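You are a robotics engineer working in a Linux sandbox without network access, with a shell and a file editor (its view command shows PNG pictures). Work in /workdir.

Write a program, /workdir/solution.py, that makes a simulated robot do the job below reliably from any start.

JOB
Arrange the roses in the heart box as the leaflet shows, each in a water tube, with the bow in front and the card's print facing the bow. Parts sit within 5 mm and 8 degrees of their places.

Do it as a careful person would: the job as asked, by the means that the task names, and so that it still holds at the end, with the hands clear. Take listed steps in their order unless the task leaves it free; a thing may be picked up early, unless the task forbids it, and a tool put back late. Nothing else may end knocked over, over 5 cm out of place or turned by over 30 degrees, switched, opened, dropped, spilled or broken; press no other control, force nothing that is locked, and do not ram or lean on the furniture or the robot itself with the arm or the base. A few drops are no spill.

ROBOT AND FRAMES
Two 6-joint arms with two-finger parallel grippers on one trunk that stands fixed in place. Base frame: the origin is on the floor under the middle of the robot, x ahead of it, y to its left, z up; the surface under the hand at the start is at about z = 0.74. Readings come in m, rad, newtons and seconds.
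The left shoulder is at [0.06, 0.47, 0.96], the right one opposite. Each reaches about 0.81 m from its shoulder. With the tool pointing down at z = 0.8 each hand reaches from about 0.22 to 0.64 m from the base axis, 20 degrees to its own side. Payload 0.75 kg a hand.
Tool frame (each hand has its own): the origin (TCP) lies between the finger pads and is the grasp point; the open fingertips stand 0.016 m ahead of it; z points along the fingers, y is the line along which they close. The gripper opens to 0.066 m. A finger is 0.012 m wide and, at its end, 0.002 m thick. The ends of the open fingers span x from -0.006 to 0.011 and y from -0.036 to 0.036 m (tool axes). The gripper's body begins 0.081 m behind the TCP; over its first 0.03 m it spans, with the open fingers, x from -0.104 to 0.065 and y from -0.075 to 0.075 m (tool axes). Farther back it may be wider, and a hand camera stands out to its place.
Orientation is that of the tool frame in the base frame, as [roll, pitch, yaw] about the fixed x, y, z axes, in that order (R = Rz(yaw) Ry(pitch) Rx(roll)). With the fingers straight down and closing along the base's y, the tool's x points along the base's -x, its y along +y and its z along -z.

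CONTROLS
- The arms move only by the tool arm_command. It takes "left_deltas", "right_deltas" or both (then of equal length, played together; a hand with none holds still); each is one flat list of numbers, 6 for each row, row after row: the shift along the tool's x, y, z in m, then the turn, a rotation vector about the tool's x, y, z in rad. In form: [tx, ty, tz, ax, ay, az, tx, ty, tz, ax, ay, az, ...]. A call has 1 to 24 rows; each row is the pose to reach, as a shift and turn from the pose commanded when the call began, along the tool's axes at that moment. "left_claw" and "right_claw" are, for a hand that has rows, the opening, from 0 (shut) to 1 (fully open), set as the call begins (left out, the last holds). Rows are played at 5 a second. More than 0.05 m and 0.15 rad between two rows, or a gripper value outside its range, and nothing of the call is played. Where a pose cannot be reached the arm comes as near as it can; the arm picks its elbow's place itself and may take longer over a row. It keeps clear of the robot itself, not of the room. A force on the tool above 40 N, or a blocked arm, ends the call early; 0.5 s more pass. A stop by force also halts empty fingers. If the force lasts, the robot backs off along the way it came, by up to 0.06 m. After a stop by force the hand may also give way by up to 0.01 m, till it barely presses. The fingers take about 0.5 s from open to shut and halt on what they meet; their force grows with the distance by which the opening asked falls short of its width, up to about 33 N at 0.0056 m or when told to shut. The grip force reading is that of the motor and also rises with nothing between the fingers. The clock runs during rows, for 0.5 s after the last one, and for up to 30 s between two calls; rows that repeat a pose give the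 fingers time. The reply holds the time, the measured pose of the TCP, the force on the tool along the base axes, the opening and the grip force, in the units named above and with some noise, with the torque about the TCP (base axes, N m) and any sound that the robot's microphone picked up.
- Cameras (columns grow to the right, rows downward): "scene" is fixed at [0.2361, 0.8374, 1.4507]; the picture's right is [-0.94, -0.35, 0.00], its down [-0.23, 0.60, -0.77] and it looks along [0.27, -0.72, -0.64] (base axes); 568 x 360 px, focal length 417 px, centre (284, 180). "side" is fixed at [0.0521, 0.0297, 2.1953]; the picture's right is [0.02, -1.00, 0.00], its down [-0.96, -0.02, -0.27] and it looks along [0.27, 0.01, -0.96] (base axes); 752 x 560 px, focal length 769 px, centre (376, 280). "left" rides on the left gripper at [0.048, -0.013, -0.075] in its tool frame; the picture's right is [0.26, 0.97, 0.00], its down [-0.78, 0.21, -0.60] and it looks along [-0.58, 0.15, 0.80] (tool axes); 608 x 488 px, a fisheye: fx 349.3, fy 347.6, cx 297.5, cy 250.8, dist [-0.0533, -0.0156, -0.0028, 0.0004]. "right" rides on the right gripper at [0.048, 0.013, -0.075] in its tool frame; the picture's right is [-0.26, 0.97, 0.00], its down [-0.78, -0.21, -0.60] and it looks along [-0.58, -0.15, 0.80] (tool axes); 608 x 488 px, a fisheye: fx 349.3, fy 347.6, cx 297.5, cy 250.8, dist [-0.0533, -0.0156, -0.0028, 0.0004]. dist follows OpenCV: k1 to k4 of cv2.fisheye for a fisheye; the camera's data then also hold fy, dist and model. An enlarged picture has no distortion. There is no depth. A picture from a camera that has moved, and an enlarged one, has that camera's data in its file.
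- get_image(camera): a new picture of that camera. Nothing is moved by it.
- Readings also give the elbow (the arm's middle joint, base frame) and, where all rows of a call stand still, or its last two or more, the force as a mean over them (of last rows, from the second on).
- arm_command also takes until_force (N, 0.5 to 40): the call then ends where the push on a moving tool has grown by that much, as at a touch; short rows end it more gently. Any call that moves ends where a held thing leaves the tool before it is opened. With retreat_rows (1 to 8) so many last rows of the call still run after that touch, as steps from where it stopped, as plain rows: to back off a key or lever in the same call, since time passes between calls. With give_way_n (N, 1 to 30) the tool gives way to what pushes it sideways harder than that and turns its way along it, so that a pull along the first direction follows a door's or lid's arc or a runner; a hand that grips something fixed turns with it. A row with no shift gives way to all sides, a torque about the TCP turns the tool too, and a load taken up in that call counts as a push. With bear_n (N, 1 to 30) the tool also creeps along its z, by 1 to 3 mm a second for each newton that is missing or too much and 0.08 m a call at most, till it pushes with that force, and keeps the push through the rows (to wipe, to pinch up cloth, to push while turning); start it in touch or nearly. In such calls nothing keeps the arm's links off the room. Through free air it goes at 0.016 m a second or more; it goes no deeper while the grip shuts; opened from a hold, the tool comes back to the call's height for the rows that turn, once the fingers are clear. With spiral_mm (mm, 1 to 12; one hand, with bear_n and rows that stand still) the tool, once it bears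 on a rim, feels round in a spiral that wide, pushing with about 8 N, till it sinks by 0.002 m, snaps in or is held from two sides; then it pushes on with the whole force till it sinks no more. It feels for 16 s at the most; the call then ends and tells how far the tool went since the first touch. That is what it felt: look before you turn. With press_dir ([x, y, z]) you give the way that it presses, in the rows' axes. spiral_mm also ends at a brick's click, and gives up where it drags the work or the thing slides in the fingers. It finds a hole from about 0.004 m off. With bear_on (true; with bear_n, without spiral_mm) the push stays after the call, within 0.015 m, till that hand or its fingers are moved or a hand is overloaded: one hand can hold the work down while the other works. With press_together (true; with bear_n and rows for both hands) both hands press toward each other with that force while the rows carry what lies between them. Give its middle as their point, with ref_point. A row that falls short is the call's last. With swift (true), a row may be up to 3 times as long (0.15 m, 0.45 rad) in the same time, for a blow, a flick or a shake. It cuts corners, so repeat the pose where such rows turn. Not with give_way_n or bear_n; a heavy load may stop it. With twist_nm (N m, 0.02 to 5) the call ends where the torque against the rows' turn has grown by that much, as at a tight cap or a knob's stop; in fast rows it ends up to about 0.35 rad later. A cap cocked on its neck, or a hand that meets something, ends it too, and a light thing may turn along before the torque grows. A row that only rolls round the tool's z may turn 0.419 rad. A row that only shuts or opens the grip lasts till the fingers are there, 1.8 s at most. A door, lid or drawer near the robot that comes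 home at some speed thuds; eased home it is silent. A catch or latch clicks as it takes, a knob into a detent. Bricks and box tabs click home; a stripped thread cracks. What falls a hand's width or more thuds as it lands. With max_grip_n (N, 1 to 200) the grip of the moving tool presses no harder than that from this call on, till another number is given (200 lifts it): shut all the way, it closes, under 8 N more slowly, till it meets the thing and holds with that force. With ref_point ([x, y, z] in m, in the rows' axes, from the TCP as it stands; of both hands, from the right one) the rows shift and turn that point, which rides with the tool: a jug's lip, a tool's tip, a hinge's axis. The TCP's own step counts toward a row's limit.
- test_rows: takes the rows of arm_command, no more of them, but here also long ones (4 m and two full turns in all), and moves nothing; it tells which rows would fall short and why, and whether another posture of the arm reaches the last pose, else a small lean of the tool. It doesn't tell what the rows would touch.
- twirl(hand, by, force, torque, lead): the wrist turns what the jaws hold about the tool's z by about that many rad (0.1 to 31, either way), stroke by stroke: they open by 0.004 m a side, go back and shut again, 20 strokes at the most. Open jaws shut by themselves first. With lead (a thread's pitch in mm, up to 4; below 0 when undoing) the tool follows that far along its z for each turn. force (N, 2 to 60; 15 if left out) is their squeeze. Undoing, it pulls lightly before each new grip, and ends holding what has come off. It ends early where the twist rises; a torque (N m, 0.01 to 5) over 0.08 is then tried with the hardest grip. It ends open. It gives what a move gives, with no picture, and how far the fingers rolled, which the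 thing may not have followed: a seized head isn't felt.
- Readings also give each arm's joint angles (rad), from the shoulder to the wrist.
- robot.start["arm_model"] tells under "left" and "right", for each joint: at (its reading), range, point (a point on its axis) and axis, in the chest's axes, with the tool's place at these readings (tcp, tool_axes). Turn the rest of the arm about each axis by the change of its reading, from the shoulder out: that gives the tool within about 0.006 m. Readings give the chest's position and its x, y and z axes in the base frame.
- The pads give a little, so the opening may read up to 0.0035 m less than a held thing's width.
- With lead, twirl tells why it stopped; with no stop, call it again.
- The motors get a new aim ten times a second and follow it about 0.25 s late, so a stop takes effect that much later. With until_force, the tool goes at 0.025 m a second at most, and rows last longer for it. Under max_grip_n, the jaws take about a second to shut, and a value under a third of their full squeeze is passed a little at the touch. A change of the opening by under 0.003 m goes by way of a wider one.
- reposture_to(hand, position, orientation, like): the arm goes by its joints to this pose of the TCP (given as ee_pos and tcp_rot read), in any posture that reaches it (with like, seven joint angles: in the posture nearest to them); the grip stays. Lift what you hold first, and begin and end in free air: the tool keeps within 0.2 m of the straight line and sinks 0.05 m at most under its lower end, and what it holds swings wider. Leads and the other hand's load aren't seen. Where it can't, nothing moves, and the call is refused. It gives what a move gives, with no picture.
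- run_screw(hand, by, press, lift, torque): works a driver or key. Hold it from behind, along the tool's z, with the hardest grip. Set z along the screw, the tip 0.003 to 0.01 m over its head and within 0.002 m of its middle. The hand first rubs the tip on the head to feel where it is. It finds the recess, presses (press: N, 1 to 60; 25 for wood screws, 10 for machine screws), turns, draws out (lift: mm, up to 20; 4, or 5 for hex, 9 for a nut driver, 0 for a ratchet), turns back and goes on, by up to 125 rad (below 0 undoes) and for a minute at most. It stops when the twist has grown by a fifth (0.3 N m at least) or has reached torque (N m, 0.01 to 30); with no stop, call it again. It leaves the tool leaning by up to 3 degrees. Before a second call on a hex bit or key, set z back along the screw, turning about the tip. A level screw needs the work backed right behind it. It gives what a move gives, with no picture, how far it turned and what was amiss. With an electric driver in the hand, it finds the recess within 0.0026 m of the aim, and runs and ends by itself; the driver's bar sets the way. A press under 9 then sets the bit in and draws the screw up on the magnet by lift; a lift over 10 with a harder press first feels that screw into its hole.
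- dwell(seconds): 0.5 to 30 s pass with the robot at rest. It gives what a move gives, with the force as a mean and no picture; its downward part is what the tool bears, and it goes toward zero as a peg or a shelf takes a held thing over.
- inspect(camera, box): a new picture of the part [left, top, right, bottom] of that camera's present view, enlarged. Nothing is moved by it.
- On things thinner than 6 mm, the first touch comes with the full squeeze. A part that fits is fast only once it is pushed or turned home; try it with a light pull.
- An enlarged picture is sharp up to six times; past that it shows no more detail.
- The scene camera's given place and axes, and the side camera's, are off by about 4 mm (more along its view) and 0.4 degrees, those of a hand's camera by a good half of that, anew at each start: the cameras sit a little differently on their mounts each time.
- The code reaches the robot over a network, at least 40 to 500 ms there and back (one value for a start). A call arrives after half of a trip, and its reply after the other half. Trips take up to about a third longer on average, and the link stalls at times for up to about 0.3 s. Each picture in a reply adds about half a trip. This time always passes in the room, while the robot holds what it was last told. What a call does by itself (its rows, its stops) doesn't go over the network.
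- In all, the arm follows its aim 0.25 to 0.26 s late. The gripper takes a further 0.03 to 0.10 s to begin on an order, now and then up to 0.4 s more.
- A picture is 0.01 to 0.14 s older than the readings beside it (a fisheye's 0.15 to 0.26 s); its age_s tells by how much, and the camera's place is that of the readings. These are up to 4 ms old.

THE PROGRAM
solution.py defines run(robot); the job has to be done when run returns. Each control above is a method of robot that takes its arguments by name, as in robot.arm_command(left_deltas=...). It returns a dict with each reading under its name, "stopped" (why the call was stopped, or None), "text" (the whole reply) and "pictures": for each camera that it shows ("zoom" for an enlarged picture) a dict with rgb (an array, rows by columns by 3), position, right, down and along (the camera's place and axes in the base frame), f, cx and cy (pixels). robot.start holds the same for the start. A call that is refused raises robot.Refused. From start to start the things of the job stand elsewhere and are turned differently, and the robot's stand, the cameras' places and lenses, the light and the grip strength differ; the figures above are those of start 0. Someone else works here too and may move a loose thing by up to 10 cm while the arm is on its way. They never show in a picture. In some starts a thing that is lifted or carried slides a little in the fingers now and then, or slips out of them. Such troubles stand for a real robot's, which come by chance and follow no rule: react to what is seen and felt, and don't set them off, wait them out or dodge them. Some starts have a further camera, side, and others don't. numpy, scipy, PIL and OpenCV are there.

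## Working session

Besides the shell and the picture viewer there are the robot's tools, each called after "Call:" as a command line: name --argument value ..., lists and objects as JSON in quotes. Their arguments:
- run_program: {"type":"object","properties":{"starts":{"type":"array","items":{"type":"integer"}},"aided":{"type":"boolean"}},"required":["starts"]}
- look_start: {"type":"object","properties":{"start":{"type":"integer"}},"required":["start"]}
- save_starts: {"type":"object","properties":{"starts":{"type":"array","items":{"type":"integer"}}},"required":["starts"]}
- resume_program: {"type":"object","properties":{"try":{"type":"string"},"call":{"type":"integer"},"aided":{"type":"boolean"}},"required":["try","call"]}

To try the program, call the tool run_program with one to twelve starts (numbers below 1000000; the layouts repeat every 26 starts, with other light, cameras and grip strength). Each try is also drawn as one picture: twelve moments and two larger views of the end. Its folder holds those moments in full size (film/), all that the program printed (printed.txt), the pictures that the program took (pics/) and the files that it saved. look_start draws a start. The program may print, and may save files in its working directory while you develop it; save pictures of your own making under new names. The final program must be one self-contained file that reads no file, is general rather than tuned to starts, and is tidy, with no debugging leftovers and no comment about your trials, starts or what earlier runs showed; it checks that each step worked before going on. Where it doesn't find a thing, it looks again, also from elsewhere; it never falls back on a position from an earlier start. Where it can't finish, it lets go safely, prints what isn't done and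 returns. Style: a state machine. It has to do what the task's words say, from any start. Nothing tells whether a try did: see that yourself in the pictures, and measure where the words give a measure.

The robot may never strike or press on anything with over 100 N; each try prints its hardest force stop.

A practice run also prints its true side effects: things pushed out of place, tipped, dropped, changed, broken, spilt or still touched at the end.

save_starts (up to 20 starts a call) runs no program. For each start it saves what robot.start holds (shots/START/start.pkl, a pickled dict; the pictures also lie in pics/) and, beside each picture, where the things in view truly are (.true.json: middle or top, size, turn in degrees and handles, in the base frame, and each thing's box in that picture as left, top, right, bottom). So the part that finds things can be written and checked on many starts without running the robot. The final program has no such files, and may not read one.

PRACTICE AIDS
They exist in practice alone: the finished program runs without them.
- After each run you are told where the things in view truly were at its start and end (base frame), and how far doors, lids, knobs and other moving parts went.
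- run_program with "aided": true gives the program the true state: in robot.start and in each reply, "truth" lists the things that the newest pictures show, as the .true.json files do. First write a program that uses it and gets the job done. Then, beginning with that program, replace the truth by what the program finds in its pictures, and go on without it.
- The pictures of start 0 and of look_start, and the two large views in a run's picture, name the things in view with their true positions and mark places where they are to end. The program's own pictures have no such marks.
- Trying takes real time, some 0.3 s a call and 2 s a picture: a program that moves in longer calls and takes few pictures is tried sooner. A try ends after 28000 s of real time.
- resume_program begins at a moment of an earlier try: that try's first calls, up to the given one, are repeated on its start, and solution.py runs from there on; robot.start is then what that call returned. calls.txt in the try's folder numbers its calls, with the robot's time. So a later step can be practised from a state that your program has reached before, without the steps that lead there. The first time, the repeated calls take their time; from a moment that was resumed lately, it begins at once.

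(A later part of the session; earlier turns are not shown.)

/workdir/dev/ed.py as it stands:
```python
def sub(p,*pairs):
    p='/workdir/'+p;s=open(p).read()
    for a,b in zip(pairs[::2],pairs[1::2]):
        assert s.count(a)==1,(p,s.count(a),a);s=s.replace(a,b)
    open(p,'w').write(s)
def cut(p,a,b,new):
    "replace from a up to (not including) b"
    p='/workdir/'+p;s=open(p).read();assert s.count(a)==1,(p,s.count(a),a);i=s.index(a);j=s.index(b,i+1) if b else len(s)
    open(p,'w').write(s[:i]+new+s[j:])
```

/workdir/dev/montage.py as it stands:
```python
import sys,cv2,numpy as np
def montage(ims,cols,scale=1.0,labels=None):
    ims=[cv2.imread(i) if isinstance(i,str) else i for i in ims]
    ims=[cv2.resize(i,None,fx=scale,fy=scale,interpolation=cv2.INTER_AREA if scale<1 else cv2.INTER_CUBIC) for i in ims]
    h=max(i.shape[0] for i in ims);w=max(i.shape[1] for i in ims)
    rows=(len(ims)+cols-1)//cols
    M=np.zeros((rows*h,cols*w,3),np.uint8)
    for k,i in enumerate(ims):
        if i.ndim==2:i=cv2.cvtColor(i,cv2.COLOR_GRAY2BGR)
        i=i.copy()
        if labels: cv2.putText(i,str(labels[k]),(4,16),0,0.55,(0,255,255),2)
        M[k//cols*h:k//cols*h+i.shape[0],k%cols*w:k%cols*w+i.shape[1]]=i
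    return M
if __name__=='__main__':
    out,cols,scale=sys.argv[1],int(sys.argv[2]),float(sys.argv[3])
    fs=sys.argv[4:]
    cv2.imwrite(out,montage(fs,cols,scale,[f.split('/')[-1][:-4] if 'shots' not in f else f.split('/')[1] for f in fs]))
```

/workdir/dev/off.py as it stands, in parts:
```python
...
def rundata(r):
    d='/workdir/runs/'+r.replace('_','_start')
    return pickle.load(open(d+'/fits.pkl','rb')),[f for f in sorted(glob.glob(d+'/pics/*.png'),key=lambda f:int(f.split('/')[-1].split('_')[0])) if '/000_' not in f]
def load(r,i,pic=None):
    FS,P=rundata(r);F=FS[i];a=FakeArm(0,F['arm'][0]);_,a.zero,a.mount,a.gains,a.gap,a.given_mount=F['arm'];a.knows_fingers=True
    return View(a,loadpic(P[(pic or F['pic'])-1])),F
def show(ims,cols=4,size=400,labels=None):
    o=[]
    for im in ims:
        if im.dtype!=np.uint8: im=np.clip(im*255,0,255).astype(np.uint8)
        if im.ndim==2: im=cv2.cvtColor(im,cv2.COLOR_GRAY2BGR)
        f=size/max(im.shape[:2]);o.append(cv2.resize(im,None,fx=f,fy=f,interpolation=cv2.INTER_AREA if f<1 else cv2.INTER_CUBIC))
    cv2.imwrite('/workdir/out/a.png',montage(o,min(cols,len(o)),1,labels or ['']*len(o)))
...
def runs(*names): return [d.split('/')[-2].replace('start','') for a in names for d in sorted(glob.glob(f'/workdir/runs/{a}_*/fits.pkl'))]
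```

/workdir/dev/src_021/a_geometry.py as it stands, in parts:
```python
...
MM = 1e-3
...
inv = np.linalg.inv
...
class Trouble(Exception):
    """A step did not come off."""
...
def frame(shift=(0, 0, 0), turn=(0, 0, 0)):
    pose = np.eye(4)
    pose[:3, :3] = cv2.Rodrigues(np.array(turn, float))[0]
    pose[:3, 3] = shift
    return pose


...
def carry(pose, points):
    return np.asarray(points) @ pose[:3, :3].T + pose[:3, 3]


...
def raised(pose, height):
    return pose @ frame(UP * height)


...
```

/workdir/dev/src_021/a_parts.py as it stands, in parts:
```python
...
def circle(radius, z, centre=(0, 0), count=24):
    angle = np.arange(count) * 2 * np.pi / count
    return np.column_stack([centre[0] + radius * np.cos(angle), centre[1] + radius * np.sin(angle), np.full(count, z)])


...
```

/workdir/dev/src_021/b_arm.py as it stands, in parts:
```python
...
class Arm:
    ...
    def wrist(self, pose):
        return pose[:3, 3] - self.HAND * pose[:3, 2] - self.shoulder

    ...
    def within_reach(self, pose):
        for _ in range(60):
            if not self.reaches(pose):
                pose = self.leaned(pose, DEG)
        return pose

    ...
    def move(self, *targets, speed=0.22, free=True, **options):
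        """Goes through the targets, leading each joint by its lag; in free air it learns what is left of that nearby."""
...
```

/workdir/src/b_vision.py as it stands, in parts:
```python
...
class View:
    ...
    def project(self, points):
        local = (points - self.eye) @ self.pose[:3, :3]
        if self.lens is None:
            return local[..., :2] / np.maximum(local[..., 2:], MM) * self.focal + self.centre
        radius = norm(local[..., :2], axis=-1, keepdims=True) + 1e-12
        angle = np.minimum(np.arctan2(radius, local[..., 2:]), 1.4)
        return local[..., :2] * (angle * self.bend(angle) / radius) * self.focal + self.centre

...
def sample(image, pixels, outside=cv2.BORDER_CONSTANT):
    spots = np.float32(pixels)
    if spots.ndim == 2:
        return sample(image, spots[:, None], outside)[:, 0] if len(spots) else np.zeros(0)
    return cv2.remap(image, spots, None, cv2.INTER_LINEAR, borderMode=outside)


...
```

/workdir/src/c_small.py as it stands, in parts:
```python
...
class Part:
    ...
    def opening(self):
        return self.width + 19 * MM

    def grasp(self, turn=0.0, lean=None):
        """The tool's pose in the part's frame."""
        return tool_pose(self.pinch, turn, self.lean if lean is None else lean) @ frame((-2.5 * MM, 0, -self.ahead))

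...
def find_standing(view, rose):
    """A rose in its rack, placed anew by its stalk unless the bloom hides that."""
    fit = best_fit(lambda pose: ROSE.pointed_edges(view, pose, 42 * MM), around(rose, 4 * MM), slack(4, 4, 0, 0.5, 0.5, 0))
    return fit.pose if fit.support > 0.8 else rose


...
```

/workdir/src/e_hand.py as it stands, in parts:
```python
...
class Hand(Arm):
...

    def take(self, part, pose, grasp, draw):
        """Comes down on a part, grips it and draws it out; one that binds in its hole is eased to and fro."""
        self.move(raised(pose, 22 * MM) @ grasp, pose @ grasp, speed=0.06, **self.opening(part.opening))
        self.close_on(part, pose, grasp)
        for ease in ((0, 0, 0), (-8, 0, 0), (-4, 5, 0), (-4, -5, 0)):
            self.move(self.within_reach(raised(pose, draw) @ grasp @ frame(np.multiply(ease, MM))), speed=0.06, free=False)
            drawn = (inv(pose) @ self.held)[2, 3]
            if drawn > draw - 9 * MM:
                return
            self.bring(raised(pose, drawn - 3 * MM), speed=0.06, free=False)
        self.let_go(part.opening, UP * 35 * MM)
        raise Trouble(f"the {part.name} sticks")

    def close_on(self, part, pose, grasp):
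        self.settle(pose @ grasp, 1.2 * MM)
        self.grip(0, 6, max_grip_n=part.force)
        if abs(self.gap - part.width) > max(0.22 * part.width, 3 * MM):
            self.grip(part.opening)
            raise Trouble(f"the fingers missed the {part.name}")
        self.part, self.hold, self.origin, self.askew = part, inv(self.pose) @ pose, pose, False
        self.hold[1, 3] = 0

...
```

```bash
cd /workdir; cat > /tmp/e.py <<'E'
exec(open('/workdir/dev/ed.py').read())
cut('src/e_hand.py','    def take(self, part, pose, grasp, draw):','    def close_on(','''    def take(self, part, pose, grasp, draw):
        """Comes down on a part, grips it and draws it out, a little outward, since the shoulder follows later than the wrist."""
        self.move(raised(pose, 22 * MM) @ grasp, pose @ grasp, speed=0.06, **self.opening(part.opening))
        self.close_on(part, pose, grasp)
        self.move(self.within_reach(pose @ frame(draw * np.r_[0.15 * grasp[:2, 2], 1]) @ grasp), speed=0.06, free=False)
        if (inv(pose) @ self.held)[2, 3] < draw - 18 * MM:
            raise Trouble(f"the {part.name} sticks")

''')
sub('src/c_small.py','return fit.pose if fit.support > 0.8 else rose','return fit.pose if fit.support > 0.72 else rose')
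E
python3 /tmp/e.py; rm -rf runs/023_* runs/024_* runs/025_* runs/026_*;  python3 dev/fits.py 022_226:297,298,301,304,307,311 022_223:304 022_224:302 -w -s 400 -c 4
```

```text
(no output)
```

View /workdir/out/a.png

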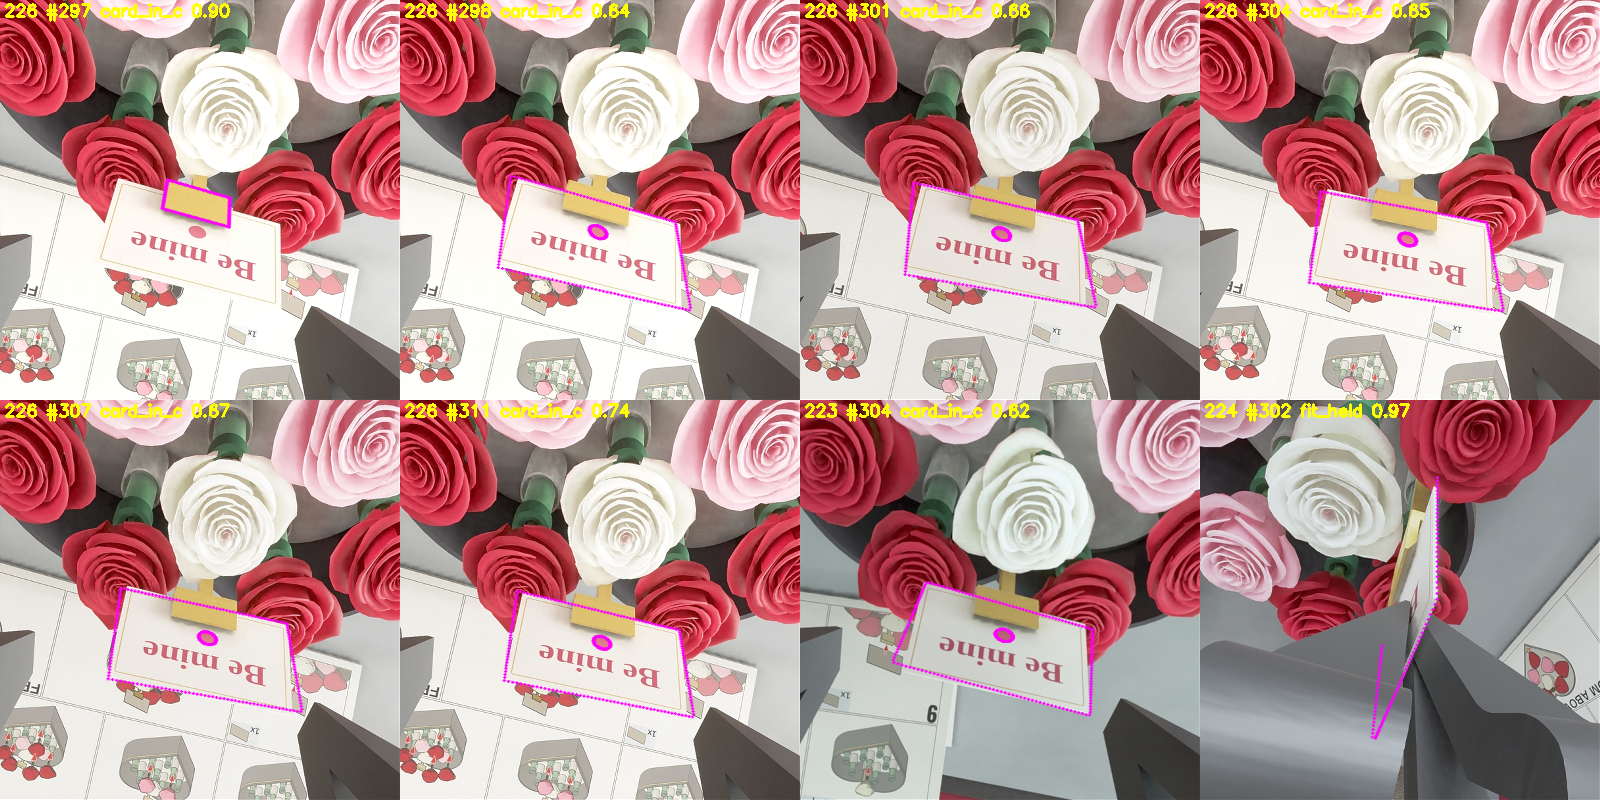

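```bash
cd /workdir; cat > dev/t65.py <<'E'
exec(open('/workdir/dev/off.py').read())
np.set_printoptions(precision=1)
S=[(r,i) for r in runs('021','022') for i,F in enumerate(rundata(r)[0]) if F['who']=='card_in_clip'][1::2]
def rect(v,pose,k=5):
    X,Z=np.meshgrid(np.arange(-45,45,1/k),np.arange(32,-36,-1/k));im=sample(v.raw,v.project(carry(pose,np.dstack([X,0*X,Z])*MM)))[:,:,::-1].copy()
    for x in (-37.5,-35,-14,0,14,35,37.5):
        for z in (-25,-22.5,-9,0,22.5,25): cv2.circle(im,(int((x+45)*k),int((32-z)*k)),2,(255,0,0),-1)
    return im
if __name__=='__main__':
    S=S[::4][:9];show([rect(v,F['pose']) for v,F in (load(*s) for s in S)],3,450,['%s %d'%s for s in S])
E
rm out/a.png; python3 dev/t65.py
```

```text
(no output)
```

View /workdir/out/a.png

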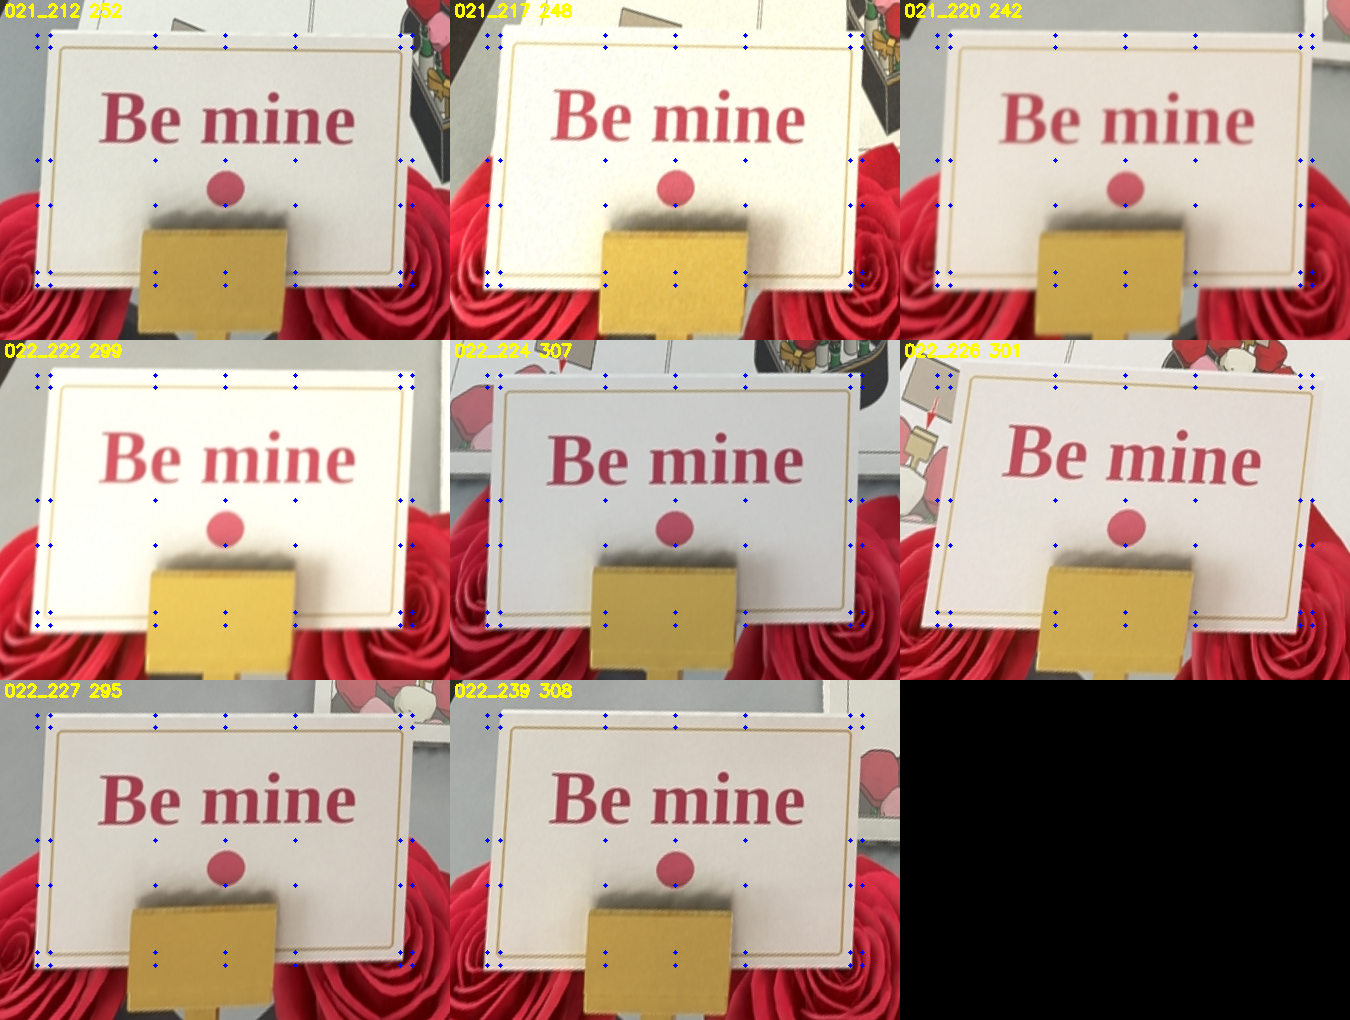

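```bash
cd /workdir && ls && wc -l src/*.py && cat src/c_small.py
```

```text
__pycache__
dev
out
pics
runs
shots
solution.py
src
start0
   86 src/a_geometry.py
   94 src/a_parts.py
  151 src/b_arm.py
  320 src/b_vision.py
  140 src/c_find.py
  221 src/c_small.py
   41 src/d_calibrate.py
  214 src/e_hand.py
  518 src/f_job.py
 1785 total
# ---------------------------------------------------------------- the parts that the fingers take

@dataclass(eq=False)
class Part:
    """A part's frame has z up its length; `edges` gives its outline from some height above its tip up."""
    name: str
    length: float  # from the origin down to the tip
    top: float  # from the origin up
    width: float  # between the fingers
    body: list = ()  # convex solids, from the tip up
    edges: Callable = None
    play: tuple = None  # how far it may sit off in the fingers, in mm and degrees
    rest: tuple = None  # and how far in its place
    pinch: tuple = (0, 0, 0)  # where it is gripped
    ahead: float = 4 * MM  # and how far that lies ahead of the tool's origin
    lean: float = 15 * DEG
    force: float = 25
    proof: float = 0.53  # the share of its outline that must be seen

    @property
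    def opening(self):
        return self.width + 19 * MM

    def grasp(self, turn=0.0, lean=None):
        """The tool's pose in the part's frame."""
        return tool_pose(self.pinch, turn, self.lean if lean is None else lean) @ frame((-2.5 * MM, 0, -self.ahead))

    def ends(self, pose, hidden=0.0):
        return carry(pose, [UP * self.top, UP * (hidden - self.length)])

    def pointed_edges(self, view, pose, hidden):
        """The outline with its lower end counted several times, since only that shows a swing toward the camera."""
        outline, *others = self.edges(view, pose, hidden)
        down = unit(np.diff(view.project(self.ends(pose)), axis=0)[0])
        end = only(outline, (outline.normals @ down > 0.5) & (outline.points[:, 2] < hidden - self.length + 6 * MM))
        return [outline] + others + [end] * (len(outline.points) // (2 * len(end.points) + 1))


def slack(*sizes):
    """Three shifts in mm and three turns in degrees."""
    return np.multiply(sizes, [MM] * 3 + [DEG] * 3)


def tube_edges(view, pose, hidden):
    top = loop_edges(view, view.colour, pose, circle(9.65 * MM, 75 * MM - TUBE.length))
    return [outline_edges(view, view.green, pose, tube_solids(-UP * TUBE.length, hidden), 1.5 * MM), top]


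def stalk_edges(view, pose, hidden):
    outline = outline_edges(view, view.leafy, pose, [stalk_solid(-UP * ROSE.length, hidden)], MM)
    return visible([only(outline, outline.points[:, 2] < hidden + 55 * MM - ROSE.length)], pose, [bloom_solid(-UP * ROSE.length, 3 * MM)])


def holder_edges(view, pose, hidden):
    outline = outline_edges(view, view.yellow if hidden > 15 * MM else view.brass, pose, [stick_solid(HOLDER.length, hidden), CLIP], 1.5 * MM)
    return [outline, outline._replace(image=view.colour)]


def bow_edges(view, pose, hidden):
    """The loops of a bow that stands in a hole, else its stick."""
    if hidden > 15 * MM:
        outline = outline_edges(view, view.colour, pose, [BOW_KNOT, BOW_LOOP, BOW_LOOP * [-1, 1, 1], stick_solid(BOW.length)], 1.5 * MM)
        hems = [loop_edges(view, view.colour, pose, resample(BOW_HEM * [side, 1, 1], 1.5 * MM)) for side in (1, -1)]
        return [only(outline, outline.points[:, 2] > -8 * MM)] + [only(hem, abs(hem.points[:, 0]) > 14 * MM) for hem in hems]
    outline = outline_edges(view, view.brass, pose, [stick_solid(BOW.length, hidden)], 1.2 * MM)
    return visible([outline, outline._replace(image=view.colour)], pose, [BOW_CROWN * 1.05])


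def card_edges(view, pose, hidden):
    outline = outline_edges(view, view.colour, pose, [CARD_SOLID], 1.5 * MM)
    return [only(outline, outline.points[:, 2] > hidden - CARD.length - MM)]


INSERT = Part("insert", 0, 40 * MM, 23 * MM, pinch=(0, 0, 33 * MM), ahead=6 * MM, force=200)
STAND = Part("card block", 0, 58 * MM, 35 * MM, pinch=(0, 0, 14 * MM), ahead=9 * MM)
TUBE = Part("tube", 69 * MM, 6 * MM, 18 * MM, tube_solids(-UP * 69 * MM), tube_edges,
            play=(0, 0.5, 2, 1.5, 4, 0), rest=(0, 1, 5, 0.5, 0, 0), ahead=3 * MM)
HOLDER = Part("card holder", 135 * MM, 10 * MM, 27 * MM, [stick_solid(135 * MM), CLIP], holder_edges,
              play=(0, 0.5, 2, 1.5, 4, 2), rest=(1, 1, 4, 0.5, 0.5, 3), ahead=5 * MM, proof=0.56)
BOW = Part("bow", 107 * MM, 3 * MM, 13 * MM, [stick_solid(107 * MM), BOW_CROWN], bow_edges,
           play=(0, 0.7, 0, 1.5, 4, 1), rest=(2, 1, 5, 0.5, 0, 3), ahead=6 * MM, lean=22 * DEG, proof=0.63)
ROSE = Part("rose", 109 * MM, 14 * MM, 45 * MM, [stalk_solid(-UP * 109 * MM), bloom_solid(-UP * 109 * MM, 2 * MM)], stalk_edges,
            play=(0, 1.5, 0, 4, 5, 0), lean=18 * DEG, force=8, proof=0.33)
CARD = Part("card", 25 * MM, 25 * MM, 1.3 * MM, [CARD_SOLID], card_edges,
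            play=(1, 0.3, 1, 1, 3, 1), rest=(4, 0, 5, 0, 5, 3), pinch=(-12 * MM, 0, 16 * MM))


# A mouth's frame has its origin in the middle of its rim.

def socket_mouth(view, pose):
    return [loop_edges(view, -view.light, pose, circle(8 * MM, -2.5 * MM, count=40))]


def square_mouth(view, pose):
    return [loop_edges(view, view.light, pose, resample(rectangle(6.2 * MM, 6.2 * MM, 0), MM)),
            loop_edges(view, -view.light, pose, resample(rectangle(3.3 * MM, 3.3 * MM, -2 * MM), MM))]


def rack_mouth(view, pose):
    return [loop_edges(view, -view.light, pose, circle(8.5 * MM, 0, count=60))]


def cap_mouth(view, pose):
    outline = outline_edges(view, view.green, pose, tube_solids(-UP * 75 * MM, 50 * MM), 1.5 * MM)
    return [only(outline, outline.points[:, 2] > -24 * MM), loop_edges(view, -view.light, pose, circle(3.4 * MM, -4 * MM, count=16))]


def clip_mouth(view, pose):
    """The groove between the clip's jaws."""
    jaw = np.array([[-14, 0.5, -5], [-14, 2.9, 0], [-14, 4.1, 0], [14, 4.1, 0], [14, 2.9, 0], [14, 0.5, -5]]) * MM
    groove = resample(np.vstack([jaw, jaw[::-1] * [1, -1, 1]]), MM)
    return [loop_edges(view, image, pose, groove) for image in (view.yellow, view.colour)]


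# How a part goes into a mouth: how far above it is steered, how deep it is let go, how deep it comes to rest,
# how far from the middle it may seem to enter, and how far aside the tool waits, so that the part does not hide the mouth.
Seat = namedtuple("Seat", "edges hover release depth leeway aside", defaults=[(-6 * MM, 0, 0)])
SOCKET = Seat(socket_mouth, 28 * MM, 18 * MM, 37 * MM, 7 * MM)
SQUARE = Seat(square_mouth, 20 * MM, 25 * MM, 45 * MM, 7 * MM, (-9 * MM, 0, 0))
CAP = Seat(cap_mouth, 25 * MM, 57 * MM, 69 * MM, None, (-9 * MM, 0, 0))
LEAN = 37 * DEG  # of a rose in a hole of the tube rack
RACK_HOLE = Seat(rack_mouth, 25 * MM, 19 * MM, 20 * MM, 12 * MM)
SLOT = Seat(clip_mouth, 30 * MM, 16 * MM, 16 * MM, 6 * MM, (16 * MM, 12 * MM, 0))


def find_mouth(view, mouth, seat, screens):
    """Fits a mouth of which some solids hide a part; None if it is not there."""
    hidden = cv2.dilate(view.cover(screens), disc(4))
    fit = best_fit(lambda pose: [unhidden(edges, pose, hidden) for edges in seat.edges(view, pose)], around(mouth, 4 * MM, 3), slack(4, 4, 0, 0, 0, 0))
    return fit.pose if fit.support > 0.55 and fit.count >= 16 else None


def card_in_clip(view, card):
    """From the printed side: where the clip would have the card, and where the card is; None if either is not there."""
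    face = resample(np.array([[14, -3, -20], [14, -3.5, 0], [-14, -3.5, 0], [-14, -3, -20]]) * MM, MM) + UP * (SLOT.depth - CARD.length)
    home = best_fit(lambda pose: [loop_edges(view, image, pose, face) for image in (view.yellow, view.colour)],
                    around(card, 5 * MM, 3), slack(4, 4, 2, 0, 0.5, 1))
    guesses = [home.pose @ frame((x * MM, 0, z * MM)) for z in (0, 5, 10, 15) for x in sorted(range(-20, 21, 5), key=abs)]
    fit = best_fit(lambda pose: card_edges(view, pose, 0) + [loop_edges(view, view.rosy, pose, CARD_DOT)] * 4, guesses, slack(*CARD.rest))
    return (home.pose, fit.pose) if min(home.support, fit.support) > 0.5 and shows_print(view, fit.pose) else None


def leaning(mouth, lean=LEAN):
    """A rose at rest in a hole of the tube rack; the mouth's x lies along the diagonal in which it settles."""
    return propped(mouth @ frame((6.3 * MM, 0, 0), (0, lean, 0)))


def propped(pivot):
    """The rose that lies on a hole's rim at the pivot, with its tip against the far wall."""
    return raised(pivot, ROSE.length - 15.5 * MM / max(norm(pivot[:2, 2]), 0.5))


def find_standing(view, rose):
    """A rose in its rack, placed anew by its stalk unless the bloom hides that."""
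    fit = best_fit(lambda pose: ROSE.pointed_edges(view, pose, 42 * MM), around(rose, 4 * MM), slack(4, 4, 0, 0.5, 0.5, 0))
    return fit.pose if fit.support > 0.72 else rose


def find_leaning(view, mouth):
    """The rose in a hole of the tube rack, seen from aside; None if it is not there."""
    above = ROSE.length - 27 * MM
    pivots = [mouth @ frame((x * MM, 0, 0), (0, lean * DEG, 0)) for lean in (41, 49, 33, 57) for x in (6.3, 3, 10)]
    fit = best_fit(lambda pivot: [edges._replace(points=edges.points + UP * above) for edges in stalk_edges(view, raised(pivot, above), 29 * MM)],
                   pivots, slack(1.5, 0, 0, 0, 6, 0))
    return propped(fit.pose) if fit.support > 0.42 else None


def stalk_end(view, rose):
    """The pixel at which the streak of a stalk ends that runs out from under a bloom; it does not go on beyond a tube's cap."""
    start, tip = view.project(carry(rose, np.outer([0, -ROSE.length], UP)))
    angles = heading(tip - start) + np.arange(-30, 30, 0.4) * DEG
    pixels = start + np.arange(800)[:, None] * np.column_stack([np.cos(angles), np.sin(angles)])[:, None]
    gain = cv2.GaussianBlur(view.leafy, (0, 0), MM * view.scale(ROSE.ends(rose)[1])) - 0.22
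    bloom = view.cover([carry(rose, bloom_solid(-UP * ROSE.length, 9 * MM))]) | (view.rosy > 0.2)
    gain = np.where(gain > 0, gain, (-0.08 - 0.3 * view.green) * (bloom == 0))
    return pixels.reshape(-1, 2)[sample(gain, pixels).cumsum(1).argmax()]


def swung(view, rose, hidden):
    """A held rose, turned about the grip till its stalk ends where the picture shows that."""
    ray, eye = view.rays(stalk_end(view, rose)) @ rose[:3, :3], carry(inv(rose), view.eye)
    nearest = eye - ray * (eye @ ray)
    return rose @ frame(turn=swing(-UP, unit(nearest + ray * np.sqrt(max((ROSE.length - hidden) ** 2 - nearest @ nearest, 0)))))


def stalk_enters(view, rose, mouth):
    """Whether a stalk is seen to cover the hole in a tube's cap, and to end there."""
    hidden = cv2.dilate(view.cover(carry(rose, solid) for solid in ROSE.body), disc(4))
    hole = fit_shape(lambda pose: [unhidden(edges, pose, hidden) for edges in cap_mouth(view, pose)], mouth, slack(4, 4, 0, 0, 0, 0)).pose[:3, 3]
    start, middle = view.project(np.array([rose[:3, 3], hole]))
    leafy = sample(view.leafy, middle + np.outer(np.arange(1, 13) * MM * view.scale(hole), unit(middle - start)))
    return leafy[:4].min() > max(0.22, 1.7 * leafy[5:].min())


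def tints(view, points):
    """For each colour of a rose, the share of the points that are seen to have it."""
    pixels = view.project(points)
    pixels = pixels[sample(view.clear, pixels) > 0.9]
    if len(pixels) < 0.6 * len(points):
        return Counter()
    red, green, blue = sample(view.rgb, pixels).T + 5
    rosy = sample(view.rosy, pixels)
    pink, pale = np.mean((rosy > 0.2) & (green >= 0.42 * red)), np.mean((rosy < 0.2) & (blue > 0.72 * red) & (red > 0.85 * green))
    glare = min(np.mean((rosy < 0.2) & (sample(view.raw, pixels).max(1) > 245)), 2 * pink)
    return Counter(red=np.mean((rosy > 0.5) & (green < 0.42 * red)), pink=pink + glare, white=pale - glare,
                   stalk=np.mean(sample(view.leafy, pixels) > 0.25))


def patch(radius, z):
    return np.vstack([circle(radius * size, z) for size in (0.4, 0.75, 1)])


def shows_rose(view, rose, colour, hidden):
    """Whether a close picture shows a bloom of that colour there, with a stalk or other blooms below it."""
    foot = tints(view, carry(rose, np.vstack([patch(6 * MM, hidden - ROSE.length + z * MM) for z in range(0, 14, 2)])))
    return tints(view, carry(rose, patch(17 * MM, 7 * MM)))[colour] > 0.6 and (not foot or sum(foot.values()) > 0.05)


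def shows_print(view, card):
    spots = np.array([[x, 0, z] for x in range(-28, 29) for z in range(-6, 16)]) * MM
    return np.mean(sample(view.rosy, view.project(carry(card, spots))) > 0.3) > 0.05
```

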